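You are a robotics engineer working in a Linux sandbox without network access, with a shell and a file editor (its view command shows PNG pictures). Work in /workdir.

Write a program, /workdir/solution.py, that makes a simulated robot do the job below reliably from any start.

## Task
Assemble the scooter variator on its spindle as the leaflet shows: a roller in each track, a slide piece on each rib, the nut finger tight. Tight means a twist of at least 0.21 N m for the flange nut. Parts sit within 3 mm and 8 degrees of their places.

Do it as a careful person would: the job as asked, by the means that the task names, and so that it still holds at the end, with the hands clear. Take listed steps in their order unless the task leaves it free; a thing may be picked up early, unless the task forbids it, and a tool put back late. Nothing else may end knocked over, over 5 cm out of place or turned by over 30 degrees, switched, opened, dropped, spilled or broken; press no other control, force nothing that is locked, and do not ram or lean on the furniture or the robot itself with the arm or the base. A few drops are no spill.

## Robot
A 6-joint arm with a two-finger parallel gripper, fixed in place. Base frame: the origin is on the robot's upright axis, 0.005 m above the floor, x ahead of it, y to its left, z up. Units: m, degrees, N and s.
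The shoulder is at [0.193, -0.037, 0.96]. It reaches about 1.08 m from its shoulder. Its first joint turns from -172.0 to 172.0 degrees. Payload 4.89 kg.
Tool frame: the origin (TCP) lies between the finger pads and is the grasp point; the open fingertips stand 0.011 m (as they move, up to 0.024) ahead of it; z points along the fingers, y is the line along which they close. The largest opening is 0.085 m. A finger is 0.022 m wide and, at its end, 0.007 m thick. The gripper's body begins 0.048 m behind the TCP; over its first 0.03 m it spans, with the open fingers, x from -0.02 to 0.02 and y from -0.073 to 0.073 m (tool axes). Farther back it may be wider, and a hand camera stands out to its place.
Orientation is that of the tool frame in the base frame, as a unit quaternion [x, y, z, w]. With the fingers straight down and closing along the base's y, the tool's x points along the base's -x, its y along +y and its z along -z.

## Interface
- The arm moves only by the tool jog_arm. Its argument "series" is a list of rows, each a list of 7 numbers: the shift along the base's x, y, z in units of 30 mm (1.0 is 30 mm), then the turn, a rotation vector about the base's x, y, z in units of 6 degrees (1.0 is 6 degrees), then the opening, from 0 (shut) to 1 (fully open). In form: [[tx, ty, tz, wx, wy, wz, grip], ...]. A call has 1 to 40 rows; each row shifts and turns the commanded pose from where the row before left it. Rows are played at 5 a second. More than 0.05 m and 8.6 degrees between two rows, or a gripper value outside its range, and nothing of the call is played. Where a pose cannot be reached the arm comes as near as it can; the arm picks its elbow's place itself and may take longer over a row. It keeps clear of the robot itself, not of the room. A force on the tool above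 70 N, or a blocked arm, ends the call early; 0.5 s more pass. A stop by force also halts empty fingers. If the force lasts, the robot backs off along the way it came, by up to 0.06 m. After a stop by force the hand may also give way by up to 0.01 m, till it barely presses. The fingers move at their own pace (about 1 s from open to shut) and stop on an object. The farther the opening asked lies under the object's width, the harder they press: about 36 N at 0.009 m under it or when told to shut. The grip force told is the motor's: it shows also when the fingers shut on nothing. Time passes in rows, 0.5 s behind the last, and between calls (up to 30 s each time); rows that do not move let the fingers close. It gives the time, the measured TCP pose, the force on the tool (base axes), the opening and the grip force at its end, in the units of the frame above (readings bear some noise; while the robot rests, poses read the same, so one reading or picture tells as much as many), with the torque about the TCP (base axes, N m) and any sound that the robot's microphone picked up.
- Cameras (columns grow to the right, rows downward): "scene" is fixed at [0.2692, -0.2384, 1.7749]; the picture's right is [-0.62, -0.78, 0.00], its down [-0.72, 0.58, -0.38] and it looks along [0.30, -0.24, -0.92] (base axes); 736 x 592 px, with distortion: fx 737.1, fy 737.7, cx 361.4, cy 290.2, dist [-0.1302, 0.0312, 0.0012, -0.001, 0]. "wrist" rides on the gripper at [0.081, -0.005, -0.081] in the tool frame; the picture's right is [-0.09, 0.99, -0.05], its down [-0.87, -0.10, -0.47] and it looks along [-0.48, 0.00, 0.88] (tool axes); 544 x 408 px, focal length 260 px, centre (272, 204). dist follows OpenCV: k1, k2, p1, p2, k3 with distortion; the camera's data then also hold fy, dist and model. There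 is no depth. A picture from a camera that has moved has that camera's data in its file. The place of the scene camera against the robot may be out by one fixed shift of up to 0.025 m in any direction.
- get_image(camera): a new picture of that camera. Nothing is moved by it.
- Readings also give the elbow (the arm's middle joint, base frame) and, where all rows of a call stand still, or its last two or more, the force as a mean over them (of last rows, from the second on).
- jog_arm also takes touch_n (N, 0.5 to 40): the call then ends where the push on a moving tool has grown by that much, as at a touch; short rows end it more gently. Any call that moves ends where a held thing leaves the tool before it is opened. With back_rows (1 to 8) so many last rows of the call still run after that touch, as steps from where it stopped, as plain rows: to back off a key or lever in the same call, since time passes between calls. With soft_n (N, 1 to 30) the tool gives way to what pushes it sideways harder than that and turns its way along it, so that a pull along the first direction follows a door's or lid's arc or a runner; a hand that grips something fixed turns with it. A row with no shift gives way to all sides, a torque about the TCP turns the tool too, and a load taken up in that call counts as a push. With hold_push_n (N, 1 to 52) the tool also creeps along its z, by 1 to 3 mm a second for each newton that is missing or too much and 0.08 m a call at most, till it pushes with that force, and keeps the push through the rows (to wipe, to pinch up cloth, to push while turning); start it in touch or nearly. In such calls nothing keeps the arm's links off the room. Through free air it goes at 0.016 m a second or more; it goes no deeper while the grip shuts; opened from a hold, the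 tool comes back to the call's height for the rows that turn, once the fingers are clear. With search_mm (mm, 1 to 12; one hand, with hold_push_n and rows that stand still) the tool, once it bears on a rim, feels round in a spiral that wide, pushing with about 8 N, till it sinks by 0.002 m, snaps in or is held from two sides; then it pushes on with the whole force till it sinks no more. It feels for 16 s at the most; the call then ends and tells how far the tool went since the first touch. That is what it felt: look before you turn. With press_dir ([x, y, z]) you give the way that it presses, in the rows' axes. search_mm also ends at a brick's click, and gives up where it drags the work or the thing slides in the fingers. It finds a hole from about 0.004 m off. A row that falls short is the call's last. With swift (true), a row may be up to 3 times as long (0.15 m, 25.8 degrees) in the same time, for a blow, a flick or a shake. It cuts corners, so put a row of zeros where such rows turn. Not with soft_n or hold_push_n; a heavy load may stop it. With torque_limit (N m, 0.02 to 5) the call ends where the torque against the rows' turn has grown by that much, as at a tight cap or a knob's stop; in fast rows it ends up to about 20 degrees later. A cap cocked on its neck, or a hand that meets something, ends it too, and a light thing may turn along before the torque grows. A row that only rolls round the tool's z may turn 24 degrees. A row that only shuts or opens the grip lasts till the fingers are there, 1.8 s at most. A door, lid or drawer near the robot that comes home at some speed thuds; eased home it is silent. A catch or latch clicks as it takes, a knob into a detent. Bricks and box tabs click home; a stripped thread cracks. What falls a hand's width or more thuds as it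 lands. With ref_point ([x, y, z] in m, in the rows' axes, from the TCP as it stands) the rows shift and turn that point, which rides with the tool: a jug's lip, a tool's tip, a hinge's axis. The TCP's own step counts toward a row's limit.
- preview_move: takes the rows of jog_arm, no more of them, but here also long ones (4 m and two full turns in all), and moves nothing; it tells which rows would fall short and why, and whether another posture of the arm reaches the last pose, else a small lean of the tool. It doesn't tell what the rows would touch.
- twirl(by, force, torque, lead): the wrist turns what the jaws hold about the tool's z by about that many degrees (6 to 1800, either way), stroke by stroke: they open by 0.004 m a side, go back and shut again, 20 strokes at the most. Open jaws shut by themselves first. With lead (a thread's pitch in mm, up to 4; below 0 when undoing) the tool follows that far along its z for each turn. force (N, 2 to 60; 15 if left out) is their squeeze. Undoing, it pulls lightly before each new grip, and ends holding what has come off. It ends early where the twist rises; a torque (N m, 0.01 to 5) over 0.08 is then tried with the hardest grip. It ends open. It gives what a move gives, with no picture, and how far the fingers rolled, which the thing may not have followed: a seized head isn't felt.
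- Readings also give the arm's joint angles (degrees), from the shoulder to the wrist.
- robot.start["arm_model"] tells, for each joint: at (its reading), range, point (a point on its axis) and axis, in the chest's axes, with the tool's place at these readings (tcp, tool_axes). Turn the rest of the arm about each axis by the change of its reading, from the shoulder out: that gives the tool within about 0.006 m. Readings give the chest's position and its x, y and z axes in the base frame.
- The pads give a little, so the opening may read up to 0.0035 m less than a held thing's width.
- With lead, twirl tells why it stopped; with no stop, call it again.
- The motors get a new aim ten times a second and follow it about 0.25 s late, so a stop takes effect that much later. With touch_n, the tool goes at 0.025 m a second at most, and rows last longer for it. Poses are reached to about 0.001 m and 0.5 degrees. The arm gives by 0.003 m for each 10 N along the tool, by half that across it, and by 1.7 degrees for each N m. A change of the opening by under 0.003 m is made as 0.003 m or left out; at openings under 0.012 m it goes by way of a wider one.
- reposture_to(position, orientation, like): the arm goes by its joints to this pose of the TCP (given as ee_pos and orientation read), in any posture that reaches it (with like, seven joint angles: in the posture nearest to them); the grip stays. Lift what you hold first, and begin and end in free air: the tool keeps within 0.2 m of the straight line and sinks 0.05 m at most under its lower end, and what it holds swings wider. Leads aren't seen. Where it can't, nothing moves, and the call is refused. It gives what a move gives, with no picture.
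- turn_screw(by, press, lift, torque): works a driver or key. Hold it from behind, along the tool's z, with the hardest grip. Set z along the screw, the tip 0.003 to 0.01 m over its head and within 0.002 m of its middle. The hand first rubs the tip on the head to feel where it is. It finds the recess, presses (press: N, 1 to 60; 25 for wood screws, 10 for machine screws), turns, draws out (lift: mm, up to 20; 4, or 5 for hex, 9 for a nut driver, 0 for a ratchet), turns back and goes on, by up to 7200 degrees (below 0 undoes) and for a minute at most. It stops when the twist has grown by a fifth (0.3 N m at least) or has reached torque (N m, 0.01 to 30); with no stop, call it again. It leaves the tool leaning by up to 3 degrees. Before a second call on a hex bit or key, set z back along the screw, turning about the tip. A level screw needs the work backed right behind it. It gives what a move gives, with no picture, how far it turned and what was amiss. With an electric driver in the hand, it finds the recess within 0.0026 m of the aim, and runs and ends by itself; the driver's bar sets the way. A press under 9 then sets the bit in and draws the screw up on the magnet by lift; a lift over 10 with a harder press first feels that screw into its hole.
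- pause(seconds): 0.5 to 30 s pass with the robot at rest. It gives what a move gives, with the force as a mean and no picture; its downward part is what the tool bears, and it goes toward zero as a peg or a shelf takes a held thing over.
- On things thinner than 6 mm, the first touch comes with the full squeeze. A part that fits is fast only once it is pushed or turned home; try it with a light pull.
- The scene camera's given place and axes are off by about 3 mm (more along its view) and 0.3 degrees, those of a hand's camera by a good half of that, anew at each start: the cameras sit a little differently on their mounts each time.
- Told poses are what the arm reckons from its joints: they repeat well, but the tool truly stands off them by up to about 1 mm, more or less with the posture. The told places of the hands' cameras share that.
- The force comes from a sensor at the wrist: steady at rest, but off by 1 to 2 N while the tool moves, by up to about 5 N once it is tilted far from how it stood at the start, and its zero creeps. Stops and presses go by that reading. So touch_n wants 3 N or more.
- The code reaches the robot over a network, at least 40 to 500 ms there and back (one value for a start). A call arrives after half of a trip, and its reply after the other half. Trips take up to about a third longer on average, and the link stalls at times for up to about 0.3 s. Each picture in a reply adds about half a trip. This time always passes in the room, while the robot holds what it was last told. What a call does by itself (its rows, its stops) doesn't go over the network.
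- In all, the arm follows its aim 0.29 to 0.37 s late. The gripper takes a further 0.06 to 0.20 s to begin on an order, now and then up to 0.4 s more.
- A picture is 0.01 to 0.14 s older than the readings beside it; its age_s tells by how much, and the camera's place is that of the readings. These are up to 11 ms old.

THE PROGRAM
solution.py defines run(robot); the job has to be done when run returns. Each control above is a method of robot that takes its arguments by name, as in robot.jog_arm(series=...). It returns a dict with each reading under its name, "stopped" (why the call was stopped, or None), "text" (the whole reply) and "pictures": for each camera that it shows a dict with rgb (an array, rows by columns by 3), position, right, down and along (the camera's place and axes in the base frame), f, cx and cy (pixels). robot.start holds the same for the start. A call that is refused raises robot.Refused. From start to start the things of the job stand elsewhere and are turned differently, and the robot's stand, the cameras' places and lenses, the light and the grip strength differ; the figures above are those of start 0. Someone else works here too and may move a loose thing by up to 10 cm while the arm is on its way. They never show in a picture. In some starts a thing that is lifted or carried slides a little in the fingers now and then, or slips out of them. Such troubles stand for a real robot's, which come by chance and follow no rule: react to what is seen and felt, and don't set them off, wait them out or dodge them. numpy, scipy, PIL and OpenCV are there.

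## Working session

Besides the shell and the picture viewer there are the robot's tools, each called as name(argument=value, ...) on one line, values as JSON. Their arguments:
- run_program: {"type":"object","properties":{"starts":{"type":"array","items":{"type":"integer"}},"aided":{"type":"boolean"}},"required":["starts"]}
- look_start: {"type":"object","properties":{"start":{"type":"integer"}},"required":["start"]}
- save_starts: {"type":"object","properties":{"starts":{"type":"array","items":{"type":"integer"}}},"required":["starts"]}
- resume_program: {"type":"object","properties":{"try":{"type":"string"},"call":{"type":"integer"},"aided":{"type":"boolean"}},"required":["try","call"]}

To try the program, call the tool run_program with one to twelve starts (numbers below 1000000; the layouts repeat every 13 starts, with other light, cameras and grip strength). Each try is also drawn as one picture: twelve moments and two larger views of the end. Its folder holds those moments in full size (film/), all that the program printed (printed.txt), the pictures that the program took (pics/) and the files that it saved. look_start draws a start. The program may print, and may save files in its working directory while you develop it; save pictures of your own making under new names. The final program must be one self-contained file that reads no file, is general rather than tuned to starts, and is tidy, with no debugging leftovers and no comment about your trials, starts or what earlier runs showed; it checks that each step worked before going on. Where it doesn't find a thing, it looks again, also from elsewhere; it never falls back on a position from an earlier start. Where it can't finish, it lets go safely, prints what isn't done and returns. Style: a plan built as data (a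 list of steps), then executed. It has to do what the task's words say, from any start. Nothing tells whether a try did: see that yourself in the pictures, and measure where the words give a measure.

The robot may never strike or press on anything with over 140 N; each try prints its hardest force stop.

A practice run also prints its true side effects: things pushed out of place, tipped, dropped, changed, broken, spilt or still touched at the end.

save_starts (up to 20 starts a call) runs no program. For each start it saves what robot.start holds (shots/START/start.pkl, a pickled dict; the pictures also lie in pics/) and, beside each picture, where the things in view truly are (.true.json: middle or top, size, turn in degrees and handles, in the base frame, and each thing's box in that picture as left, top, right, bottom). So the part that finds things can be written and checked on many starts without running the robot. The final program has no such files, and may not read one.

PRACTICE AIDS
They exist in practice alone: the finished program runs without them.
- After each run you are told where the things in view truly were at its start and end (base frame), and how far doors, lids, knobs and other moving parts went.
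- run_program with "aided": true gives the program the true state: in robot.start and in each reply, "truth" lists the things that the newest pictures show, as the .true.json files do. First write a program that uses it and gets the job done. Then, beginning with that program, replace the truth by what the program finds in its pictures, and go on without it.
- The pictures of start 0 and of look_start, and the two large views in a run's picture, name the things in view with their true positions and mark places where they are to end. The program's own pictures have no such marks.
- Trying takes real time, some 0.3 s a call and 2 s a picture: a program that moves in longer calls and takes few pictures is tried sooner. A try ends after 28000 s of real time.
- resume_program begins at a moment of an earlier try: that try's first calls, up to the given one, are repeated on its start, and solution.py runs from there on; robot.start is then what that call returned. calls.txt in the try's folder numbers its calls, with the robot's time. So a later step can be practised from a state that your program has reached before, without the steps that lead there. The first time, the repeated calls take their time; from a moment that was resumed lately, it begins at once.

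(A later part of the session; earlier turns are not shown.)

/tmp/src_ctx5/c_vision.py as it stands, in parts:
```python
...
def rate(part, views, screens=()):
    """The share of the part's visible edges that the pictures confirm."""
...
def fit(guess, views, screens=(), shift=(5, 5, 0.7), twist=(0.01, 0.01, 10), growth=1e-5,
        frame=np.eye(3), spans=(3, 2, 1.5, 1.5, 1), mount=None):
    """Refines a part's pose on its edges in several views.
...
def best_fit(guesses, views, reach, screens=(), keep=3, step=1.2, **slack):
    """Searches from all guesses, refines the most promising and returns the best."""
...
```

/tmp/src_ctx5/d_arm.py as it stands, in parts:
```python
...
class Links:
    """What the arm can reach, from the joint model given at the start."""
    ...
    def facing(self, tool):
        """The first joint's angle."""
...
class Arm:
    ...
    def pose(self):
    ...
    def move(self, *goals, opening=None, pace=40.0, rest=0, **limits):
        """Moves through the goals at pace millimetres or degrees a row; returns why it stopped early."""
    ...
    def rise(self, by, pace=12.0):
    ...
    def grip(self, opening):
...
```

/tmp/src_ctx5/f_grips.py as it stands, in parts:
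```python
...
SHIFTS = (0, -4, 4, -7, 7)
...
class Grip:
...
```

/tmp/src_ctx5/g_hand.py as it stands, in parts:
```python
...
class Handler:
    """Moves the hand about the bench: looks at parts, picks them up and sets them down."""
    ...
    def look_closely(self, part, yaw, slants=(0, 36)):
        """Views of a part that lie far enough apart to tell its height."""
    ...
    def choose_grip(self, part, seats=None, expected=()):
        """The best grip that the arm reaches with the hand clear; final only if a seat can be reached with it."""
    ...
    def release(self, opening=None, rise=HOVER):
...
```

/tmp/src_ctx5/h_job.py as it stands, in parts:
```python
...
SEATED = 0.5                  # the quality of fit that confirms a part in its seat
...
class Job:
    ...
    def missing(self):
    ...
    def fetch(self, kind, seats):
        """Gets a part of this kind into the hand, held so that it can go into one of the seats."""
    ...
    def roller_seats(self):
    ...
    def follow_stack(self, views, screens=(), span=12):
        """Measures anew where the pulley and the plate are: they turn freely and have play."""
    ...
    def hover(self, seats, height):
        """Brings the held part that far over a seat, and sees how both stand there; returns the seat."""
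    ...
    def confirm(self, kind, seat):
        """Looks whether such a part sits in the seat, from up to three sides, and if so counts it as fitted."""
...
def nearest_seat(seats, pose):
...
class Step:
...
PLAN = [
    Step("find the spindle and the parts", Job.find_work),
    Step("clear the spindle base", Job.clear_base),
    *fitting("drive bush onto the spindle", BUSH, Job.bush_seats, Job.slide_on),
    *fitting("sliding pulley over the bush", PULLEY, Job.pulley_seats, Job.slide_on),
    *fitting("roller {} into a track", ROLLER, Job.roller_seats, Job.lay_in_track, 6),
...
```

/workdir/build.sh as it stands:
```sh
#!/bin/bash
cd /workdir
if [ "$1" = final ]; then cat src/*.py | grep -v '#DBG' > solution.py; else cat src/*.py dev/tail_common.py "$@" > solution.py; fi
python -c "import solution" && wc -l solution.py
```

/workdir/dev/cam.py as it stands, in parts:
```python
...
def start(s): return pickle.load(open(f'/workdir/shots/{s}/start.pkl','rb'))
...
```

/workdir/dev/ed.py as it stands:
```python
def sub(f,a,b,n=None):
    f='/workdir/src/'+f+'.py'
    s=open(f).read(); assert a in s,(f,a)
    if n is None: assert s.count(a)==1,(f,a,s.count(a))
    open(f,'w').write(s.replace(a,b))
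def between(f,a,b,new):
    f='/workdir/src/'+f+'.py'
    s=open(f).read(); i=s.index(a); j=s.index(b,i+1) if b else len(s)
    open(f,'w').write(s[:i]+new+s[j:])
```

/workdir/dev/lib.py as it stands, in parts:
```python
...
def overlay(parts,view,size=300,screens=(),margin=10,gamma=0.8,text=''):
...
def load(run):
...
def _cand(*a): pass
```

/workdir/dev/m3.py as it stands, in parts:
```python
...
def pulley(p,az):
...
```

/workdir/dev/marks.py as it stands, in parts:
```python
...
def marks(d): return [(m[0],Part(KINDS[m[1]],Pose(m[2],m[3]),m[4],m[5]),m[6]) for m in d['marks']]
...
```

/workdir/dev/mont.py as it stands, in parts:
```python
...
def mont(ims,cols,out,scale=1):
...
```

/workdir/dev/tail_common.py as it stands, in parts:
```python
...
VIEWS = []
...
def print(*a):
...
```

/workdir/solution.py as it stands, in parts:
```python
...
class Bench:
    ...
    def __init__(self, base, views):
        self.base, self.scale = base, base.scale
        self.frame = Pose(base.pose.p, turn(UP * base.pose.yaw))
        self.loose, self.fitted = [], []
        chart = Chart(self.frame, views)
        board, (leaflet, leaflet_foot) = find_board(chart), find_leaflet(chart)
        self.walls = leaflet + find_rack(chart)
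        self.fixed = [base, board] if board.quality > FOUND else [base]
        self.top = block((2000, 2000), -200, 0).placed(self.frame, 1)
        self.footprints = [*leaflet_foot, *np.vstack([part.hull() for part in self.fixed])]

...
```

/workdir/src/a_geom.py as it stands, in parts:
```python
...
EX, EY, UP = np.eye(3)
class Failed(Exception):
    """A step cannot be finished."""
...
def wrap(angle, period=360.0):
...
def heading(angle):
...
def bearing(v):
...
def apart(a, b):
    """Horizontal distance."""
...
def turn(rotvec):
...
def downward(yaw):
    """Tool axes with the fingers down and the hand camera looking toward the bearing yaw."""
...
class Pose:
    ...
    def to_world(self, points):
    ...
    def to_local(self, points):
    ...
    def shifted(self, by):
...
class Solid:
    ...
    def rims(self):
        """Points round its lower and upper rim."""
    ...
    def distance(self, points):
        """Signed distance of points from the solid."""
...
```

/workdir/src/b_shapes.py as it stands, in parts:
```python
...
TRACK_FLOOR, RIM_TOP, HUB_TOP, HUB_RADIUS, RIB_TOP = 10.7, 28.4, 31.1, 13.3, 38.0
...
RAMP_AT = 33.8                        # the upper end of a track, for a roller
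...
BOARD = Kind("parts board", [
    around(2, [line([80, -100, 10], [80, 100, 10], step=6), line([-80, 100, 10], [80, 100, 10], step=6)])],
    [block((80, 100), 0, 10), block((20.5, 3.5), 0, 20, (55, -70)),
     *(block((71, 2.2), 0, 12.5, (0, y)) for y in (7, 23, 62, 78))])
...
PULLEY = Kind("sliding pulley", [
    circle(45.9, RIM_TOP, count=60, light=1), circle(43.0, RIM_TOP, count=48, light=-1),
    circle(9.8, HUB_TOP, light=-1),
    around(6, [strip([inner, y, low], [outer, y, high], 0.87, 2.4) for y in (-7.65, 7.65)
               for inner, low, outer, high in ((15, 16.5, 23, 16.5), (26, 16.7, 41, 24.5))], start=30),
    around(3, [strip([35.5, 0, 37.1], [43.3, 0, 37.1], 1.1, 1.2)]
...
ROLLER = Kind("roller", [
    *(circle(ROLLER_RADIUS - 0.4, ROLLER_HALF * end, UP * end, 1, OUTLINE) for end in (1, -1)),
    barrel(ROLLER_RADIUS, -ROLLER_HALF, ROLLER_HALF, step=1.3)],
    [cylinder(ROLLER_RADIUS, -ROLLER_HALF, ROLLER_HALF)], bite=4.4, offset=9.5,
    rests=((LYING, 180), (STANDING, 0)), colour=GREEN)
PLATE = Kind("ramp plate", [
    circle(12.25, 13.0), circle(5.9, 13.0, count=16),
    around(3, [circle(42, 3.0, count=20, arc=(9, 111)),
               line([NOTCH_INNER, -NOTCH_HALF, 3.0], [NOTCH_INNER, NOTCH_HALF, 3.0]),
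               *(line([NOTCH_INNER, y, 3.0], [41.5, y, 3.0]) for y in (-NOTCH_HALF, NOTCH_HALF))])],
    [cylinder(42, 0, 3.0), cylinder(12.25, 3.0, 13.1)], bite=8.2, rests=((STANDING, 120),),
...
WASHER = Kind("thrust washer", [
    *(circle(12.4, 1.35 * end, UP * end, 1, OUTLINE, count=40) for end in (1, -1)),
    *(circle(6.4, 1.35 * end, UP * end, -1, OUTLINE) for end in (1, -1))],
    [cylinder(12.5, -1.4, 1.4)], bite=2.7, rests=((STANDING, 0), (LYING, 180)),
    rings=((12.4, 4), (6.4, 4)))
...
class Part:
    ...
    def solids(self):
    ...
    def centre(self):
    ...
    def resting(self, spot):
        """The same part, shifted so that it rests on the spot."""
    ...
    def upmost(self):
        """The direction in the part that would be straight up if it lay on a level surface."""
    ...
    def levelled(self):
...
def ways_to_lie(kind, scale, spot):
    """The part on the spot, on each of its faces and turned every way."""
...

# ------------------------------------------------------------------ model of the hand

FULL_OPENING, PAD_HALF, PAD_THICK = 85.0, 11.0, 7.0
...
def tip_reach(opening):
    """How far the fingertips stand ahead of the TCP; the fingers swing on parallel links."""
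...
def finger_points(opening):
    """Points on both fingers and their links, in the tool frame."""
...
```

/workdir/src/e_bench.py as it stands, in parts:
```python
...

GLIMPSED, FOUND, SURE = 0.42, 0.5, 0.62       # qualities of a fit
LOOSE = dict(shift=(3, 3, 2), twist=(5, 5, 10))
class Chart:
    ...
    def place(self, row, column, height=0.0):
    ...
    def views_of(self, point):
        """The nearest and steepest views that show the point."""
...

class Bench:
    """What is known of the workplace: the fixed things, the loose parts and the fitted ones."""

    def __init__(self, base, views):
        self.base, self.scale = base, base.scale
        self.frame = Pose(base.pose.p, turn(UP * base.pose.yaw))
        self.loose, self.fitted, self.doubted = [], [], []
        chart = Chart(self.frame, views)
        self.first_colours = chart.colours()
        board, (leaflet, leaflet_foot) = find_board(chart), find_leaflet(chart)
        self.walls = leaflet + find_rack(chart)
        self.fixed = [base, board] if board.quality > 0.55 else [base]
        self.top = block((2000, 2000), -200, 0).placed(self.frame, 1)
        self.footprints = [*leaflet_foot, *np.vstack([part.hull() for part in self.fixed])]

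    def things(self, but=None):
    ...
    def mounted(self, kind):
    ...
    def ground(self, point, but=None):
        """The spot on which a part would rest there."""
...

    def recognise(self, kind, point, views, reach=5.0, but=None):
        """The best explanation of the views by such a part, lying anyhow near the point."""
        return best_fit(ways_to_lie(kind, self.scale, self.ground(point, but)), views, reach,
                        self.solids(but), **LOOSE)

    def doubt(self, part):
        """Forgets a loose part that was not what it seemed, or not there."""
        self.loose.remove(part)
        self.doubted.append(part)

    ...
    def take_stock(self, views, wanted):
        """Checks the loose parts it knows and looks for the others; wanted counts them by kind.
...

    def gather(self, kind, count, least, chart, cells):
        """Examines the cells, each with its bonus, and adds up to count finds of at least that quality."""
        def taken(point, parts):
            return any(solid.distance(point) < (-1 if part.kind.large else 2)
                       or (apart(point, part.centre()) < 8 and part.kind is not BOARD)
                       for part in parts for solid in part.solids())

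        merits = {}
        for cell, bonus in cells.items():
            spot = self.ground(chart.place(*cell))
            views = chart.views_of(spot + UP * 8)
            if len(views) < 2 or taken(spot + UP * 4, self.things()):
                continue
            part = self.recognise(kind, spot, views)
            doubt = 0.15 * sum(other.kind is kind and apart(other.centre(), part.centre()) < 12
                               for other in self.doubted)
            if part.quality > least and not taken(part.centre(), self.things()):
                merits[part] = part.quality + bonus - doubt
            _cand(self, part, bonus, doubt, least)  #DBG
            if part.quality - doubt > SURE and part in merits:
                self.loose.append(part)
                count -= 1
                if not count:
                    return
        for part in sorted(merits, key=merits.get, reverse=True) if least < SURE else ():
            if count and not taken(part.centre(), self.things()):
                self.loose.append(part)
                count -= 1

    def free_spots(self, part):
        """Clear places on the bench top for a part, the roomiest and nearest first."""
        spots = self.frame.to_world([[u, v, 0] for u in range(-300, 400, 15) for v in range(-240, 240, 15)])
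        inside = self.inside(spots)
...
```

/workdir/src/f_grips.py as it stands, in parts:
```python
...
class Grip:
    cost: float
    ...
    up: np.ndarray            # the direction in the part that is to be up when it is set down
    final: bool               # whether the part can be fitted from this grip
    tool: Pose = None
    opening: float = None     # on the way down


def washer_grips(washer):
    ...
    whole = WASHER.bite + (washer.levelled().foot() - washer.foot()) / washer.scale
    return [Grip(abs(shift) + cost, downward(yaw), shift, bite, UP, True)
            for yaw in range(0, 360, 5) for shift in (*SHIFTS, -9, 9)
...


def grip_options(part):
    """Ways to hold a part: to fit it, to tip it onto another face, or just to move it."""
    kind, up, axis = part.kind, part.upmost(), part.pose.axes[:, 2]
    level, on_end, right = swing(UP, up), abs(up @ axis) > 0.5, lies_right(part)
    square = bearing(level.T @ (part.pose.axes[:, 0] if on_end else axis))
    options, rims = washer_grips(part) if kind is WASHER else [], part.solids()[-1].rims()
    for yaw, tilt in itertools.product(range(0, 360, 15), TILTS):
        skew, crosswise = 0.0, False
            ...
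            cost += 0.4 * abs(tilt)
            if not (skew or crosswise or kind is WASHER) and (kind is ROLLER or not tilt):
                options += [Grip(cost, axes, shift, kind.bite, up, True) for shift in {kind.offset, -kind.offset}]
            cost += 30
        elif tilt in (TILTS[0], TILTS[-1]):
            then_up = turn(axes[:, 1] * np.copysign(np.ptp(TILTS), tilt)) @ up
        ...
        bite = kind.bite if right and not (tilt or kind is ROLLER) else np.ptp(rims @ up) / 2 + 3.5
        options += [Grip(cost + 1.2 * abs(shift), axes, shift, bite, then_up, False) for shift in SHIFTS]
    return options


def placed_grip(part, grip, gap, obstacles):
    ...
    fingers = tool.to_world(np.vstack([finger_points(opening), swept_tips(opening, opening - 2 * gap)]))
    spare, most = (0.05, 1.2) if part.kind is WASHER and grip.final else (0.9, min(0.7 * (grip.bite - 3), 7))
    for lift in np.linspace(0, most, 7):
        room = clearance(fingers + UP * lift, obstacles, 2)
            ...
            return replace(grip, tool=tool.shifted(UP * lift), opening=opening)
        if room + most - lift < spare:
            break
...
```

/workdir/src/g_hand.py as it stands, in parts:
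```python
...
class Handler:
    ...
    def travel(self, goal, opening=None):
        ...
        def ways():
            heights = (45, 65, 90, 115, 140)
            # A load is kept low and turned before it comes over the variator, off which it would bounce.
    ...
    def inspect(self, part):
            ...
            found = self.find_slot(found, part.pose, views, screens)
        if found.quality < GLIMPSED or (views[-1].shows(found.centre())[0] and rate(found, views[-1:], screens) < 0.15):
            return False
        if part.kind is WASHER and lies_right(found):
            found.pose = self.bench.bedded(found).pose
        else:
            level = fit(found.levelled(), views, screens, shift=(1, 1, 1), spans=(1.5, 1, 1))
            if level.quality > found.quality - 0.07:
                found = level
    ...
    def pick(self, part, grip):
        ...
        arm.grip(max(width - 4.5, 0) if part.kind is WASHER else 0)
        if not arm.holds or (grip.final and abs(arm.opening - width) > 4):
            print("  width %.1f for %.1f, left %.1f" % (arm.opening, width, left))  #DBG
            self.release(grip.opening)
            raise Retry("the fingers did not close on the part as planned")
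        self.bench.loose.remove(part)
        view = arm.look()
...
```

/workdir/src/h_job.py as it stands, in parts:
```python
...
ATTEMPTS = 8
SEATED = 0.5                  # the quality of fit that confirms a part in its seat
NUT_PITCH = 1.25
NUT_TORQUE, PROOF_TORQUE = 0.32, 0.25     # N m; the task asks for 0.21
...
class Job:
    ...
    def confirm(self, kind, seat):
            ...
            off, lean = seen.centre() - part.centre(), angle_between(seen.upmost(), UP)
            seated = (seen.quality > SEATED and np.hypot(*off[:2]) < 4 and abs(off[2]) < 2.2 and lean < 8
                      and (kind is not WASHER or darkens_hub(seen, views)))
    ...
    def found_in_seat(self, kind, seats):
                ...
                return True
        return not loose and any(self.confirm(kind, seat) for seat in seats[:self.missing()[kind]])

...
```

View /workdir/v/a.png

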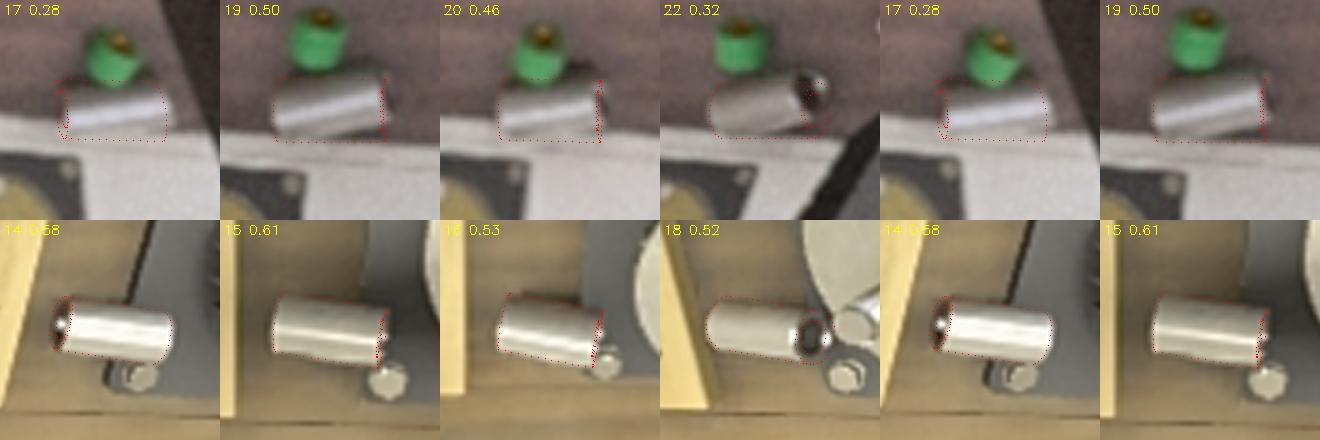

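```bash
cd /workdir/dev && python - <<'EOF'
from ed import *
between('e_bench','    def gather(','    def free_spots','''    def gather(self, kind, count, least, chart, cells):
        """Examines the cells, each with its bonus, and adds up to count finds of at least that merit."""
        merits = {}
        for cell, bonus in cells.items():
            spot = self.ground(chart.place(*cell))
            views = chart.views_of(spot + UP * 8)
            if len(views) > 1 and not taken(spot + UP * 4, self.things()):
                part = self.recognise(kind, spot, views)
                doubts = sum(other.kind is kind and taken(part.centre(), [other]) for other in self.doubted)
                merits[part] = part.quality + bonus - 0.15 * doubts
                _cand(self, part, bonus, doubts, least)  #DBG
            if len(self.distinct(merits, SURE + max(cells.values()))) >= count:
                break
        self.loose += self.distinct(merits, least)[:count]

    def distinct(self, merits, least):
        """The finds of at least that merit that clash with nothing known or better; the best first."""
        found = []
        for part in sorted(merits, key=merits.get, reverse=True):
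            if merits[part] > least and not taken(part.centre(), self.things() + found):
                found.append(part)
        return found

''')
sub('e_bench','class Bench:','''def taken(point, parts):
    """Whether one of the parts is in that place already."""
    return any(solid.distance(point) < (-1 if part.kind.large else 2)
               or (apart(point, part.centre()) < 8 and part.kind is not BOARD)
               for part in parts for solid in part.solids())


class Bench:''')
sub('e_bench','GLIMPSED, FOUND, SURE = 0.42, 0.5, 0.62       # qualities of a fit','GLIMPSED, FOUND, SURE = 0.42, 0.48, 0.62      # qualities of a fit')
sub('e_bench','board.quality > 0.55','board.quality > FOUND')
sub('h_job','SEATED = 0.5                  # the quality of fit that confirms a part in its seat\n','')
sub('h_job','seen.quality > SEATED','seen.quality > FOUND')
sub('h_job','return not loose and any(self.confirm(kind, seat) for seat in seats[:self.missing()[kind]])','''return (all(part.quality < SURE for part in loose)
                and any(self.confirm(kind, seat) for seat in seats[:self.missing()[kind]]))''')
sub('g_hand','''rate(found, views[-1:], screens) < 0.15):
            return False''','''rate(found, views[-1:], screens) < 0.15):
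            self.bench.doubt(part)
            return False''')
sub('g_hand','''        if not arm.holds or (grip.final and abs(arm.opening - width) > 4):''','''        if not arm.holds or abs(arm.opening - width) > (4 if grip.final else 8):''')
sub('g_hand','''            self.release(grip.opening)
''','''            self.release(grip.opening)
            self.bench.doubt(part)
''')
EOF
(python t_stock.py 0 1 2 3 4 5 6 7 8 9 10 11 12 | grep -v ^stock > /tmp/stock.txt &) ; python t_again.py 019_start27 bush 13-18 019_start29 bush 16-21 019_start30 bush 17-22 019_start26 nut 141-146 | grep -v ^stock; cat t_drops.py; head -30 tail_exp.py; cd ..; grep -H DROP runs/019*/log.txt; sleep 45; cat /tmp/stock.txt
```

```text
019_start27 true [array([70., 34., 13.])] new [('e bush', array([70., 33., 12.]), 0.58)] 14 14 7s
     e bush [70. 33. 12.] q 0.58 b 0.25 tilt 79
019_start29 true [array([128.,   2.,  21.])] new [('e bush', array([129.,   2.,  20.]), 0.62)] 14 14 7s
     e bush [129.   2.  20.] q 0.62 b 0.25 tilt 89
     e bush [128.  -2.  19.] q 0.51 b 0.24 tilt 89
     e bush [ -69. -190.   23.] q 0.46 b 0.25 tilt 89
019_start30 true [array([103., 158.,  11.])] new [(' piece', array([ 44., 118.,   9.]), 0.84), ('e bush', array([ 96., 155.,   6.]), 0.36)] 14 14 6s
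      piece [ 44. 118.   9.] q 0.84 b 0.00 tilt 3
019_start26 true [array([ 74., 142.,  12.])] new [('ge nut', array([ 75., 142.,  10.]), 0.51)] 1 1 13s
     ge nut [ 75. 142.  10.] q 0.51 b 0.25 tilt 103
from marks import *
import re
W=Counter(s.arguments[0] for s in PLAN if s.arguments)
for run in sys.argv[1:]:
    d=load(run); fr=Pose(d['base'].pose.p,turn(UP*d['base'].pose.yaw)); V=d['views']; ms=marks(d)
    for l in open(f'/workdir/runs/{run}/log.txt'):
        if not l.startswith('LOST'): continue
        t=float(re.search(r'(\S+) \[',l).group(1)); last=[m for m in ms if m[0]=='pick' and V[m[2][0]].clock<t][-1]
        i=next(v.index for v in V if v.clock>t); k=last[1].kind
        b=Bench(d['base'],V[:10]); b.take_stock(V[:10],Counter({k:W[k]})); before=[p.centre() for p in b.loose]
        b.fitted=[m[1] for m in ms if m[0]=='confirm' and m[2][0]<i and m[1].quality>.55]
        b.take_stock(V[i:i+6],Counter({k:W[k]-len(b.mounted(k))}))
        new=[(fr.to_local(p.centre()).round(),round(p.pose.tilt)) for p in b.loose if min(apart(p.centre(),q) for q in before)>2]
        print(run,k.name,'from',fr.to_local(last[1].centre()).round(),'lost at',l[l.index('['):].strip(),'now',new)
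def run(robot):
    arm = Arm(robot); rng = np.random.default_rng(1); out = []
    for mode in range(4):
        for k in range(6):
            goal = Pose([800 + rng.uniform(-40, 40), 100 + rng.uniform(-40, 40), 900], downward(rng.uniform(-60, 60)))
            side = heading(bearing(goal.p) + 90); rad = heading(bearing(goal.p))
            arm.move(goal.shifted(UP * 10)); arm.move(goal, pace=5)
            e = [arm.pose.p - goal.p]; aim = goal
            for i in range(4):
                if mode == 0: arm.move(goal.shifted(UP * 4), goal, pace=2.5)
                if mode == 1: arm.move(goal.shifted(UP * 4 + side * 4), goal, pace=2.5)
                if mode == 2: arm.move(goal.shifted(UP * 6 + side * 4), goal.shifted(UP * 4), goal, pace=5, rest=2)
                if mode == 3: arm.move(goal, pace=5, rest=3)
                e.append(arm.pose.p - goal.p)
            arm.feel(arm.pose.shifted(-UP * 3)); e.append(arm.pose.p - goal.p)
            arm.feel(arm.pose.shifted(-UP * 10)); e.append(arm.pose.p - goal.p)
            arm.move(rest=10); e.append(arm.pose.p - goal.p)
            out.append('%d R %s T %s' % (mode, np.round(np.array(e) @ rad, 1), np.round(np.array(e) @ side, 1)))
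    open('log.txt', 'w').write('\n'.join(out))
runs/019_start26/log.txt:DROP again thrust washer [-2. -3.  0.] 93
runs/019_start26/log.txt:DROP again flange nut [  2. -14.   0.] 141
runs/019_start29/log.txt:DROP again drive bush [ 1. -8.  0.] 16
runs/019_start30/log.txt:DROP again drive bush [13. -6.  0.] 17
runs/019_start33/log.txt:DROP again sliding pulley [14.  4.  0.] 20
runs/019_start38/log.txt:DROP again roller [-4. -7.  0.] 35
runs/019_start38/log.txt:DROP again roller [ 0. -0.  0.] 79
```

```bash
cd /workdir && cat /tmp/stock.txt && cd dev && python - <<'EOF'
from ed import *
sub('g_hand','heights = (45, 65, 90, 115, 140)','heights = (45, 65, 78, 90, 115, 140)')
EOF
cat > tail_rain.py <<'EOF'
def _rain(job):
    arm, hand = job.arm, job.hand; rng = np.random.default_rng(int(job.bench.scale * 1e6))
    for n in range(6):
        try:
            job.fetch(ROLLER, job.roller_seats()); pulley, = job.bench.mounted(PULLEY)
            def upper_end(seat):
                rim = pulley.pose.p + (heading(seat.yaw) * RAMP_AT + UP * RIM_TOP) * pulley.scale
                return Pose(rim - UP * (hand.held.pose.p[2] - tip_reach(arm.opening)), seat.axes)
            place = job.hover(lambda: [upper_end(s) for s in job.roller_seats()], 10)
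            out = heading(place.yaw + rng.uniform(-75, 75)) * rng.uniform(0, 11)
            arm.move(arm.aim.shifted(out + UP * rng.uniform(0, 6))); arm.grip(arm.opening + 4); hand.held = None
            print('DROP', out.round(), len(VIEWS))
            job.bench.fitted.append(Part(ROLLER, nearest_seat(job.roller_seats(), place), pulley.scale)); arm.rise(50)
        except Retry as e:
            print('again', e)
        except Failed: break
    hand.look_closely(pulley, arm.links.facing(arm.aim), (30, 0))
PLAN[4:] = [Step('rain', _rain), Step('x', lambda job: (_ for _ in ()).throw(Failed('end'))), *PLAN[4:]]
EOF
cd .. && ./build.sh dev/tail_rain.py
```

```text
2022 solution.py
```

run_program(starts=[0,1,2,4,6,7])

```text
start 0: the program ran to its end; ended at 382 s after 184 calls; force stops 0; side effects: none; picture: runs/020_start0/film.png
truly, at the start (base frame, m): steel drive bush middle [0.586, -0.378, 0.752], turned -45.0 degrees; sliding pulley middle [0.801, -0.302, 0.754], turned -142.0 degrees; green roller middle [0.57, -0.734, 0.743], turned 92.0 degrees; green roller middle [0.578, -0.439, 0.743], turned -99.0 degrees; green roller middle [0.639, -0.582, 0.743], turned -100.0 degrees; green roller middle [0.735, -0.324, 0.743], turned 19.0 degrees; green roller middle [0.463, -0.705, 0.743], turned 125.0 degrees; green roller middle [0.693, -0.295, 0.743], turned -176.0 degrees; gold ramp plate middle [0.845, -0.398, 0.742], turned -64.0 degrees; white slide piece middle [0.737, -0.534, 0.743], turned 177.0 degrees; white slide piece middle [0.662, -0.313, 0.743], turned 65.0 degrees; white slide piece middle [0.648, -0.281, 0.743], turned -17.0 degrees; black thrust washer middle [0.513, -0.529, 0.748], turned -158.0 degrees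; flange nut middle [0.519, -0.37, 0.741], turned -50.0 degrees
truly, at the end (base frame, m): steel drive bush middle [0.693, -0.441, 0.79], turned -44.0 degrees; sliding pulley middle [0.693, -0.441, 0.793], turned -144.0 degrees; green roller middle [0.673, -0.433, 0.794], turned 41.0 degrees; green roller middle [0.695, -0.461, 0.794], turned -174.0 degrees; green roller middle [0.71, -0.428, 0.793], turned -142.0 degrees; green roller middle [0.675, -0.453, 0.794], turned 74.0 degrees; green roller middle [0.691, -0.419, 0.794], turned -99.0 degrees; gold ramp plate middle [0.845, -0.398, 0.742], turned -64.0 degrees; white slide piece middle [0.737, -0.534, 0.743], turned 177.0 degrees; white slide piece middle [0.662, -0.313, 0.743], turned 65.0 degrees; white slide piece middle [0.648, -0.281, 0.743], turned -17.0 degrees; black thrust washer middle [0.513, -0.529, 0.748], turned -158.0 degrees; flange nut middle [0.519, -0.37, 0.741], turned -50.0 degrees; scooter variator leaflet middle [0.844, -0.647, 0.875], turned -142.0 degrees
Stopped: end

start 1: the program ran to its end; ended at 300 s after 177 calls; force stops 0; side effects: none; picture: runs/020_start1/film.png
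truly, at the start (base frame, m): steel drive bush middle [0.787, -0.077, 0.764], turned 10.0 degrees; sliding pulley middle [0.686, 0.299, 0.766], turned 136.0 degrees; green roller middle [0.869, 0.126, 0.755], turned 58.0 degrees; green roller middle [0.666, 0.2, 0.755], turned 177.0 degrees; green roller middle [0.698, -0.173, 0.755], turned 112.0 degrees; green roller middle [0.568, 0.05, 0.755], turned -171.0 degrees; green roller middle [0.758, -0.112, 0.755], turned -134.0 degrees; green roller middle [0.843, 0.051, 0.755], turned 169.0 degrees; gold ramp plate middle [0.835, 0.359, 0.754], turned 45.0 degrees; white slide piece middle [0.653, -0.061, 0.765], turned -161.0 degrees; white slide piece middle [0.545, -0.018, 0.755], turned 156.0 degrees; white slide piece middle [0.599, 0.316, 0.755], turned 56.0 degrees; black thrust washer middle [0.695, -0.035, 0.762], turned -109.0 degrees; flange nut middle [0.643, 0.421, 0.753], turned 150.0 degrees
truly, at the end (base frame, m): steel drive bush middle [0.745, 0.184, 0.801], turned 23.0 degrees; sliding pulley middle [0.746, 0.184, 0.803], turned 141.0 degrees; green roller middle [0.864, 0.13, 0.755], turned 58.0 degrees; green roller middle [0.736, 0.208, 0.807], turned 139.0 degrees; green roller middle [0.763, 0.191, 0.805], turned 111.0 degrees; green roller middle [0.727, 0.177, 0.804], turned -5.0 degrees; green roller middle [0.743, 0.164, 0.805], turned 95.0 degrees; green roller middle [0.761, 0.171, 0.805], turned 144.0 degrees; gold ramp plate middle [0.835, 0.359, 0.754], turned 45.0 degrees; white slide piece middle [0.653, -0.061, 0.765], turned -161.0 degrees; white slide piece middle [0.545, -0.018, 0.755], turned 156.0 degrees; white slide piece middle [0.599, 0.316, 0.755], turned 56.0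 degrees; black thrust washer middle [0.695, -0.035, 0.762], turned -109.0 degrees; flange nut middle [0.643, 0.421, 0.753], turned 150.0 degrees; scooter variator leaflet middle [0.992, 0.084, 0.878], turned -99.0 degrees
Stopped: end

start 2: the program ran to its end; ended at 397 s after 219 calls; force stops 0; side effects: none; picture: runs/020_start2/film.png
truly, at the start (base frame, m): steel drive bush middle [0.663, 0.124, 0.75], turned 86.0 degrees; sliding pulley middle [0.778, 0.23, 0.752], turned -98.0 degrees; green roller middle [0.625, -0.231, 0.741], turned -143.0 degrees; green roller middle [0.642, 0.048, 0.741], turned -15.0 degrees; green roller middle [0.68, -0.232, 0.741], turned 162.0 degrees; green roller middle [0.873, 0.18, 0.742], turned -7.0 degrees; green roller middle [0.771, -0.173, 0.751], turned -173.0 degrees; green roller middle [0.922, 0.081, 0.741], turned 170.0 degrees; gold ramp plate middle [0.899, 0.18, 0.74], turned -94.0 degrees; white slide piece middle [0.953, 0.17, 0.741], turned -68.0 degrees; white slide piece middle [0.775, 0.096, 0.747], turned -124.0 degrees; white slide piece middle [0.779, -0.095, 0.751], turned -69.0 degrees; black thrust washer middle [0.72, -0.155, 0.746], turned -93.0 degrees; flange nut middle [0.7, 0.259, 0.739], turned 42.0 degrees
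truly, at the end (base frame, m): steel drive bush middle [0.809, 0.043, 0.789], turned 86.0 degrees; sliding pulley middle [0.809, 0.043, 0.792], turned -104.0 degrees; green roller middle [0.802, 0.07, 0.797], turned -52.0 degrees; green roller middle [0.783, 0.049, 0.796], turned -146.0 degrees; green roller middle [0.804, 0.023, 0.793], turned -14.0 degrees; green roller middle [0.817, 0.062, 0.797], turned 146.0 degrees; green roller middle [0.838, 0.036, 0.797], turned 85.0 degrees; green roller middle [0.83, 0.05, 0.794], turned 105.0 degrees; gold ramp plate middle [0.899, 0.18, 0.74], turned -94.0 degrees; white slide piece middle [0.953, 0.17, 0.741], turned -68.0 degrees; white slide piece middle [0.726, 0.142, 0.741], turned -123.0 degrees; white slide piece middle [0.779, -0.095, 0.751], turned -69.0 degrees; black thrust washer middle [0.72, -0.155, 0.746], turned -93.0 degrees; flange nut middle [0.7, 0.259, 0.739], turned 42.0 degrees; scooter variator leaflet middle [1.037, -0.067, 0.864], turned -107.0 degrees
Stopped: end

start 4: the program ran to its end; ended at 396 s after 222 calls; force stops 0; side effects: none; picture: runs/020_start4/film.png
truly, at the start (base frame, m): steel drive bush middle [0.62, 0.097, 0.758], turned 99.0 degrees; sliding pulley middle [0.633, 0.399, 0.761], turned -140.0 degrees; green roller middle [0.725, 0.079, 0.759], turned 56.0 degrees; green roller middle [0.77, 0.164, 0.759], turned 6.0 degrees; green roller middle [0.925, 0.155, 0.749], turned -106.0 degrees; green roller middle [0.865, -0.005, 0.747], turned 53.0 degrees; green roller middle [0.619, 0.181, 0.749], turned -61.0 degrees; green roller middle [0.833, 0.33, 0.755], turned -138.0 degrees; gold ramp plate middle [0.88, 0.398, 0.748],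 turned -92.0 degrees; white slide piece middle [0.686, 0.208, 0.749], turned -70.0 degrees; white slide piece middle [0.85, 0.269, 0.755], turned -34.0 degrees; white slide piece middle [0.696, 0.244, 0.749], turned 109.0 degrees; black thrust washer middle [0.751, 0.037, 0.754], turned -99.0 degrees; flange nut middle [0.686, 0.305, 0.747], turned -3.0 degrees
truly, at the end (base frame, m): steel drive bush middle [0.796, 0.269, 0.798], turned 114.0 degrees; sliding pulley middle [0.796, 0.269, 0.801], turned 147.0 degrees; green roller middle [0.795, 0.247, 0.802], turned 48.0 degrees; green roller middle [0.778, 0.26, 0.802], turned -63.0 degrees; green roller middle [0.815, 0.257, 0.802], turned -174.0 degrees; green roller middle [0.821, 0.282, 0.804], turned -150.0 degrees; green roller middle [0.777, 0.28, 0.802], turned 120.0 degrees; green roller middle [0.797, 0.291, 0.802], turned 36.0 degrees; gold ramp plate middle [0.88, 0.398, 0.748], turned -92.0 degrees; white slide piece middle [0.686, 0.208, 0.749], turned -70.0 degrees; white slide piece middle [0.913, 0.221, 0.749], turned -62.0 degrees; white slide piece middle [0.696, 0.244, 0.749], turned 109.0 degrees; black thrust washer middle [0.751, 0.037, 0.754], turned -99.0 degrees; flange nut middle [0.686, 0.305, 0.747], turned -3.0 degrees; scooter variator leaflet middle [1.065, 0.205, 0.864], turned -94.0 degrees
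Stopped: end

start 6: the program ran to its end; ended at 318 s after 185 calls; force stops 0; side effects: va roller5 on the floor; picture: runs/020_start6/film.png
truly, at the start (base frame, m): steel drive bush middle [0.717, 0.271, 0.764], turned -63.0 degrees; sliding pulley middle [0.754, 0.411, 0.766], turned 13.0 degrees; green roller middle [0.686, -0.066, 0.755], turned 65.0 degrees; green roller middle [0.748, 0.211, 0.755], turned 94.0 degrees; green roller middle [0.989, -0.016, 0.755], turned -35.0 degrees; green roller middle [0.673, 0.125, 0.755], turned -59.0 degrees; green roller middle [0.665, 0.011, 0.755], turned 128.0 degrees; green roller middle [0.703, 0.241, 0.755], turned -120.0 degrees; gold ramp plate middle [0.907, 0.385, 0.754], turned -102.0 degrees; white slide piece middle [0.659, 0.214, 0.755], turned -134.0 degrees; white slide piece middle [0.823, -0.061, 0.755], turned -144.0 degrees; white slide piece middle [0.938, 0.19, 0.755], turned -126.0 degrees; black thrust washer middle [0.853, 0.026, 0.761], turned -76.0 degrees; flange nut middle [0.865, 0.311, 0.753], turned 120.0 degrees
truly, at the end (base frame, m): steel drive bush middle [0.853, 0.228, 0.802], turned -75.0 degrees; sliding pulley middle [0.854, 0.228, 0.805], turned 23.0 degrees; green roller middle [0.837, 0.207, 0.809], turned 100.0 degrees; green roller middle [0.841, 0.257, 0.811], turned -39.0 degrees; green roller middle [0.886, 0.239, 0.815], turned 179.0 degrees; green roller middle [0.836, 0.241, 0.806], turned 33.0 degrees; green roller middle [0.873, 0.236, 0.807], turned -90.0 degrees; gold ramp plate middle [0.907, 0.385, 0.754], turned -102.0 degrees; white slide piece middle [0.659, 0.214, 0.755], turned -134.0 degrees; white slide piece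 middle [0.823, -0.061, 0.755], turned -144.0 degrees; white slide piece middle [0.938, 0.19, 0.755], turned -126.0 degrees; black thrust washer middle [0.853, 0.026, 0.761], turned -76.0 degrees; flange nut middle [0.865, 0.311, 0.753], turned 120.0 degrees; scooter variator leaflet middle [1.119, 0.228, 0.87], turned -91.0 degrees
Stopped: end

start 7: the program ran to its end; ended at 331 s after 196 calls; force stops 0; side effects: none; picture: runs/020_start7/film.png
truly, at the start (base frame, m): steel drive bush middle [0.684, 0.228, 0.751], turned -46.0 degrees; sliding pulley middle [0.73, 0.341, 0.754], turned 169.0 degrees; green roller middle [0.62, 0.099, 0.742], turned -2.0 degrees; green roller middle [0.818, 0.015, 0.752], turned -10.0 degrees; green roller middle [0.656, -0.16, 0.742], turned -165.0 degrees; green roller middle [0.835, 0.293, 0.742], turned 35.0 degrees; green roller middle [0.92, 0.195, 0.742], turned 1.0 degrees; green roller middle [0.865, 0.216, 0.748], turned 18.0 degrees; gold ramp plate middle [0.84, 0.358, 0.741], turned -30.0 degrees; white slide piece middle [0.656, 0.259, 0.742], turned 134.0 degrees; white slide piece middle [0.663, -0.104, 0.742], turned -94.0 degrees; white slide piece middle [0.656, 0.147, 0.742], turned -94.0 degrees; black thrust washer middle [0.782, 0.046, 0.748], turned -114.0 degrees; flange nut middle [0.692, 0.186, 0.74], turned -144.0 degrees
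truly, at the end (base frame, m): steel drive bush middle [0.812, 0.191, 0.79], turned -62.0 degrees; sliding pulley middle [0.812, 0.191, 0.793], turned 140.0 degrees; green roller middle [0.809, 0.17, 0.794], turned 70.0 degrees; green roller middle [0.796, 0.206, 0.794], turned -165.0 degrees; green roller middle [0.792, 0.184, 0.794], turned 71.0 degrees; green roller middle [0.829, 0.211, 0.797], turned 50.0 degrees; green roller middle [0.828, 0.178, 0.794], turned -130.0 degrees; green roller middle [0.833, 0.164, 0.801], turned -66.0 degrees; gold ramp plate middle [0.84, 0.358, 0.741], turned -30.0 degrees; white slide piece middle [0.656, 0.259, 0.742], turned 134.0 degrees; white slide piece middle [0.663, -0.104, 0.742], turned -94.0 degrees; white slide piece middle [0.656, 0.147, 0.742], turned -94.0 degrees; black thrust washer middle [0.782, 0.046, 0.748], turned -114.0 degrees; flange nut middle [0.692, 0.186, 0.74], turned -144.0 degrees; scooter variator leaflet middle [1.065, 0.114, 0.857], turned -95.0 degrees
Stopped: end
```

```bash
cd /workdir/dev && cat /tmp/stock.txt | awk '{printf "%s;", $0} END{print ""}' | sed 's/00[78]_start//g; s/minq//g'; cat > t_x.py <<'EOF'
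from marks import *
ims=[]
for s in (0,1,2,4,6,7):
    d=load(f'020_start{s}'); p=[m[1] for m in marks(d) if m[1].kind is PULLEY][-1]
    v=d['views'][-1]; e=PULLEY.edges; PULLEY.edges=e[:1]
    ims.append(overlay(p,v,420,margin=2,text=str(s))); PULLEY.edges=e
mont(ims,3,'/workdir/v/a.png')
EOF
python t_x.py
```

```text
0 10 14  0.70 [];0 6 14  0.70 [];1 10 14  0.76 [];1 6 14  0.76 [];2 10 14  0.74 [];2 6 14  0.74 [];3 10 14  0.72 [];3 6 14  0.72 [];4 10 14  0.75 [];4 6 14  0.75 [];5 10 14  0.77 [];5 6 14  0.77 [];6 10 14  0.69 [];6 6 14  0.69 [];7 10 14  0.56 [];7 6 14  0.56 [];8 10 14  0.64 [];8 6 14  0.64 [];9 10 14  0.61 [];9 6 14  0.61 [];10 10 14  0.73 [];10 6 14  0.73 [];11 10 14  0.68 [];11 6 14  0.68 [];12 10 14  0.74 [];12 6 14  0.74 [];
```

View /workdir/v/a.png

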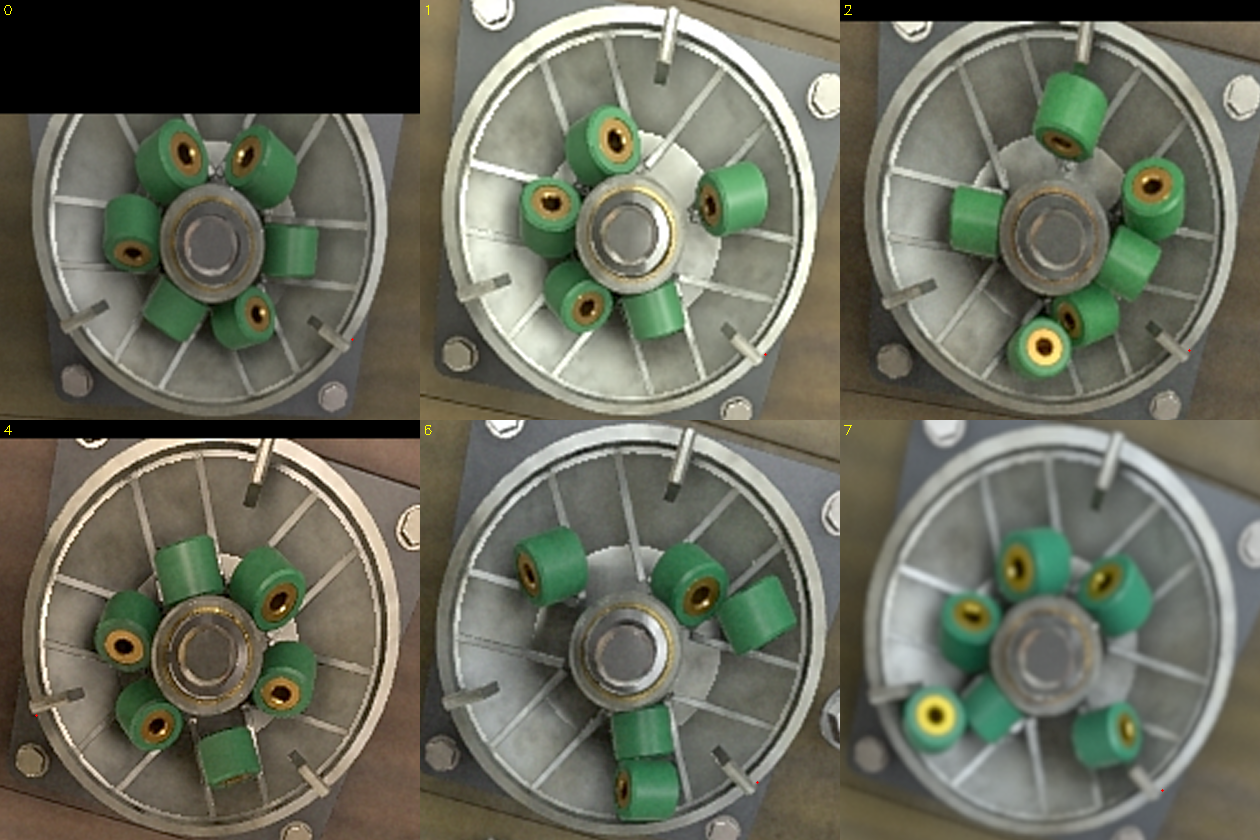

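```bash
cd /workdir/dev && python - <<'EOF'
from ed import *
sub('f_grips','''    final: bool               # whether the part can be fitted from this grip
''','''    final: bool               # whether the part can be fitted from this grip
    give: float = 7.0         # how much higher the fingers may stay if something is in their way
''')
sub('f_grips','downward(yaw), shift, bite, UP, True)','downward(yaw), shift, bite, UP, True, 1.2)')
sub('f_grips','''def grip_options(part):''','''def corner_grips(part):
    """The last resort in a tight place: the pads' corners pinch a small part, however it lies."""
    half, grips = np.ptp(part.solids()[-1].rims() @ part.upmost()) / 2, []
    for yaw, tilt, depth, aside in itertools.product(range(0, 360, 10), (-35, 45), (4, 2, 0), (0, -2.5, 2.5)):
        axes = downward(yaw) @ turn(EY * tilt)
        x, _, z = (heading(yaw) * aside - UP * depth) @ axes
        grips.append(Grip(300 - 10 * depth + 4 * abs(aside), axes, x + np.copysign(PAD_HALF, axes[2, 0]),
                          (half + z) / part.scale, UP, False, 1.0))
    return [] if part.kind.large else grips


def grip_options(part):''')
sub('f_grips','''            if not (skew or crosswise or kind is WASHER) and (kind is ROLLER or not tilt):
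                options += [Grip(cost, axes, shift, kind.bite, up, True) for shift in {kind.offset, -kind.offset}]
''','''            if not (skew or crosswise or kind is WASHER) and (kind is ROLLER or not tilt):
                options += [Grip(cost, axes, shift, kind.bite, up, True, give(kind.bite))
                            for shift in {kind.offset, -kind.offset}]
''')
sub('f_grips','''bite, then_up, False) for shift in SHIFTS]
    return options
''','''bite, then_up, False, give(bite)) for shift in SHIFTS]
    return options + corner_grips(part)
''')
sub('f_grips','''or just to move it."""
''','''or just to move it."""
    def give(bite):
        return min(0.7 * (bite - 3), 7)

''')
sub('f_grips','give: float = 7.0         #','give: float               #')
sub('f_grips','''    spare, most = (0.05, 1.2) if part.kind is WASHER and grip.final else (0.9, min(0.7 * (grip.bite - 3), 7))
    for lift in np.linspace(0, most, 7):''','''    spare = 0.05 if part.kind is WASHER and grip.final else 0.9
    for lift in np.linspace(0, grip.give, 7):''')
sub('f_grips','if room + most - lift < spare:','if room + grip.give - lift < spare:')
sub('b_shapes','''# ------------------------------------------------------------------ model of the hand''','''def ways_to_lodge(kind, scale, spot):
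    """The part at every slant, sunk more or less into uneven ground."""
    return [Part(kind, Pose(spot, axes), scale).resting(spot - UP * sunk)
            for axes, sunk in zip(Rotation.random(200, 0).as_matrix(), itertools.cycle((0, 2.5, 5)))]


# ------------------------------------------------------------------ model of the hand''')
between('e_bench','    def recognise(','    def doubt(','''    def uneven(self, point):
        """Whether the point is over the pulley or the plate, on which nothing lies level."""
        return any(part.kind in (PULLEY, PLATE) and apart(part.pose.p, point) < part.kind.radius
                   for part in self.things())

    def recognise(self, kind, point, views, reach=5.0, but=None):
        """The best explanation of the views by such a part, lying anyhow near the point."""
        guesses = ways_to_lie(kind, self.scale, self.ground(point, but))
        if self.uneven(point) and not kind.large:
            guesses += ways_to_lodge(kind, self.scale, self.ground(point, but))
        return best_fit(guesses, views, reach, self.solids(but), keep=3 + len(guesses) // 50, **LOOSE)

''')
sub('g_hand','''        else:
            level = fit(found.levelled()''','''        elif part.kind.large or not self.bench.uneven(found.centre()):
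            level = fit(found.levelled()''')
EOF
cat > t_rain.py <<'EOF'
from marks import *
class A: pass
ims=[]
for s in map(int,sys.argv[1:]):
    d=load(f'020_start{s}'); M=marks(d); V=d['views'][-2:]
    be=Bench(d['base'],d['views'][:10]); be.fitted=[m[1] for m in M if m[0]=='confirm'][-2:]
    job=Job.__new__(Job); job.bench=be; job.spindle=be.frame; job.follow_stack(V,span=20)
    arm=A(); arm.links=Links(start(s)); arm.mount=d['mount']; arm.aim=V[-1].tool; h=Handler(arm,be)
    be.footprints+=[m[1].centre() for m in M]
    t=time.time(); be.take_stock(V,Counter({ROLLER:6})); pu=be.fitted[-1]; print('start',s,'%.0fs'%(time.time()-t))
    e=PULLEY.edges; PULLEY.edges=e[:1]; ims.append(overlay([pu]+be.loose,V[-1],420,margin=2,text=str(s))); PULLEY.edges=e
    seats=job.roller_seats(); L=be.loose; F=list(be.fitted)
    for p in L:
        out=''
        for full in (0,1):
            be.loose=[p]; be.fitted=F+[Part(ROLLER,x,be.scale) for x in seats if full and apart(x.p,p.pose.p)>16]
            t=time.time(); g=h.choose_grip(p)
            if g:
                f=g.tool.to_world(finger_points(g.opening)); lo=f[:,2].min()
                out+=' | cost %3.0f depth %4.1f open %.0f lean %.0f to %4.0f %.0fs'%(g.cost,p.centre()[2]-lo,g.opening,180-g.tool.tilt,wrap(bearing(-g.tool.axes[:,2])-bearing(p.pose.p-pu.pose.p)),time.time()-t)
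            else: out+=' | none %.0fs'%(time.time()-t)
        c=pu.pose.to_local(p.centre())/be.scale
        print('  r %.1f a %4.0f z %.1f slant %2.0f q %.2f'%(np.hypot(*c[:2]),bearing(c),c[2],abs(90-p.pose.tilt),p.quality),out)
mont(ims,3,'/workdir/v/a.png')
EOF
python t_rain.py 0 1 2 4 6 7 | grep -v "stock\|pulley"
```

```text
start 0 3s
  r 21.9 a   88 z 21.2 slant 38 q 0.81  | cost 300 depth -0.5 open 27 lean 45 to    6 4s | none 6s
  r 20.9 a  -31 z 21.3 slant 44 q 0.77  | none 5s | none 6s
  r 21.0 a  152 z 20.7 slant 50 q 0.75  | cost 310 depth -0.3 open 28 lean 45 to   -8 6s | none 7s
  r 21.8 a -152 z 19.5 slant 34 q 0.67  | none 7s | none 8s
  r 21.8 a   30 z 18.5 slant  3 q 0.67  | none 6s | none 7s
  r 19.3 a  -90 z 19.9 slant  3 q 0.67  | none 7s | none 7s
start 1 3s
  r 133.1 a  -76 z -30.1 slant  2 q 0.90  | cost   1 depth -2.6 open 20 lean 2 to   -7 0s | cost   1 depth -2.6 open 20 lean 2 to   -7 0s
  r 21.0 a  150 z 21.0 slant 48 q 0.80  | cost 300 depth -0.3 open 27 lean 45 to   -1 6s | none 8s
  r 20.0 a  -30 z 20.2 slant  4 q 0.78  | none 8s | none 8s
  r 21.1 a  -91 z 19.6 slant 38 q 0.76  | none 7s | none 8s
  r 26.2 a   60 z 23.5 slant 29 q 0.75  | cost  35 depth  0.7 open 19 lean 29 to   -4 0s | cost  35 depth  0.7 open 19 lean 29 to   -4 0s
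  r 21.1 a -149 z 19.5 slant 50 q 0.74  | cost 310 depth -1.2 open 24 lean 45 to    8 7s | none 8s
start 2 6s
  r 26.1 a  121 z 23.2 slant 18 q 0.80  | cost  34 depth -0.5 open 20 lean 8 to  -11 0s | cost  34 depth -0.5 open 20 lean 8 to  -11 0s
  r 26.9 a   60 z 23.5 slant 51 q 0.79  | cost 260 depth  3.2 open 28 lean 45 to -175 4s | cost 260 depth  3.2 open 28 lean 45 to -175 5s
  r 28.5 a  -59 z 25.5 slant 62 q 0.74  | cost  17 depth  7.0 open 23 lean 56 to  177 1s | cost  17 depth  7.0 open 23 lean 56 to  177 1s
  r 20.0 a -150 z 20.3 slant  4 q 0.70  | none 8s | none 8s
  r 20.8 a  -25 z 21.2 slant 18 q 0.66  | none 6s | none 7s
  r 20.2 a   22 z 22.7 slant  5 q 0.59  | cost 310 depth -1.0 open 24 lean 45 to  173 8s | cost 310 depth -1.2 open 23 lean 35 to    3 8s
start 4 4s
  r 20.8 a   29 z 21.1 slant 51 q 0.82  | none 4s | none 4s
  r 19.9 a  -90 z 20.9 slant  4 q 0.81  | cost 310 depth -0.8 open 21 lean 45 to    3 7s | cost 310 depth -0.7 open 18 lean 45 to    3 8s
  r 21.1 a -148 z 21.4 slant 48 q 0.80  | cost 290 depth  1.5 open 28 lean 45 to    1 3s | cost 310 depth -0.3 open 28 lean 45 to    1 4s
  r 21.4 a  151 z 19.6 slant 45 q 0.76  | none 3s | none 3s
  r 25.7 a   90 z 22.1 slant 14 q 0.75  | none 7s | none 8s
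  r 21.1 a  -31 z 19.9 slant 43 q 0.72  | none 7s | none 8s
start 6 5s
  r 31.1 a   61 z 25.1 slant  2 q 0.77  | cost   5 depth -2.3 open 21 lean 10 to -178 0s | cost   5 depth -2.3 open 21 lean 10 to -178 0s
  r 21.1 a   91 z 21.4 slant 57 q 0.74  | cost 290 depth  0.8 open 24 lean 45 to    6 2s | none 3s
  r 26.5 a  180 z 23.1 slant 29 q 0.73  | cost 260 depth  2.9 open 27 lean 45 to    7 4s | cost 260 depth  2.9 open 27 lean 45 to    7 5s
  r 20.9 a  -32 z 20.5 slant  2 q 0.67  | none 6s | none 6s
  r 34.1 a  -35 z 28.3 slant 16 q 0.65  | cost  38 depth -1.5 open 23 lean 4 to -102 0s | cost  38 depth -1.5 open 23 lean 4 to -102 0s
  r 56.6 a  -40 z -25.3 slant  1 q 0.37  | none 4s | none 5s
start 7 8sTraceback (most recent call last):
  File "/workdir/dev/t_rain.py", line 12, in <module>
    seats=job.roller_seats(); L=be.loose; F=list(be.fitted)
  File "solution", line 1669, in roller_seats
ValueError: too many values to unpack (expected 1)
```

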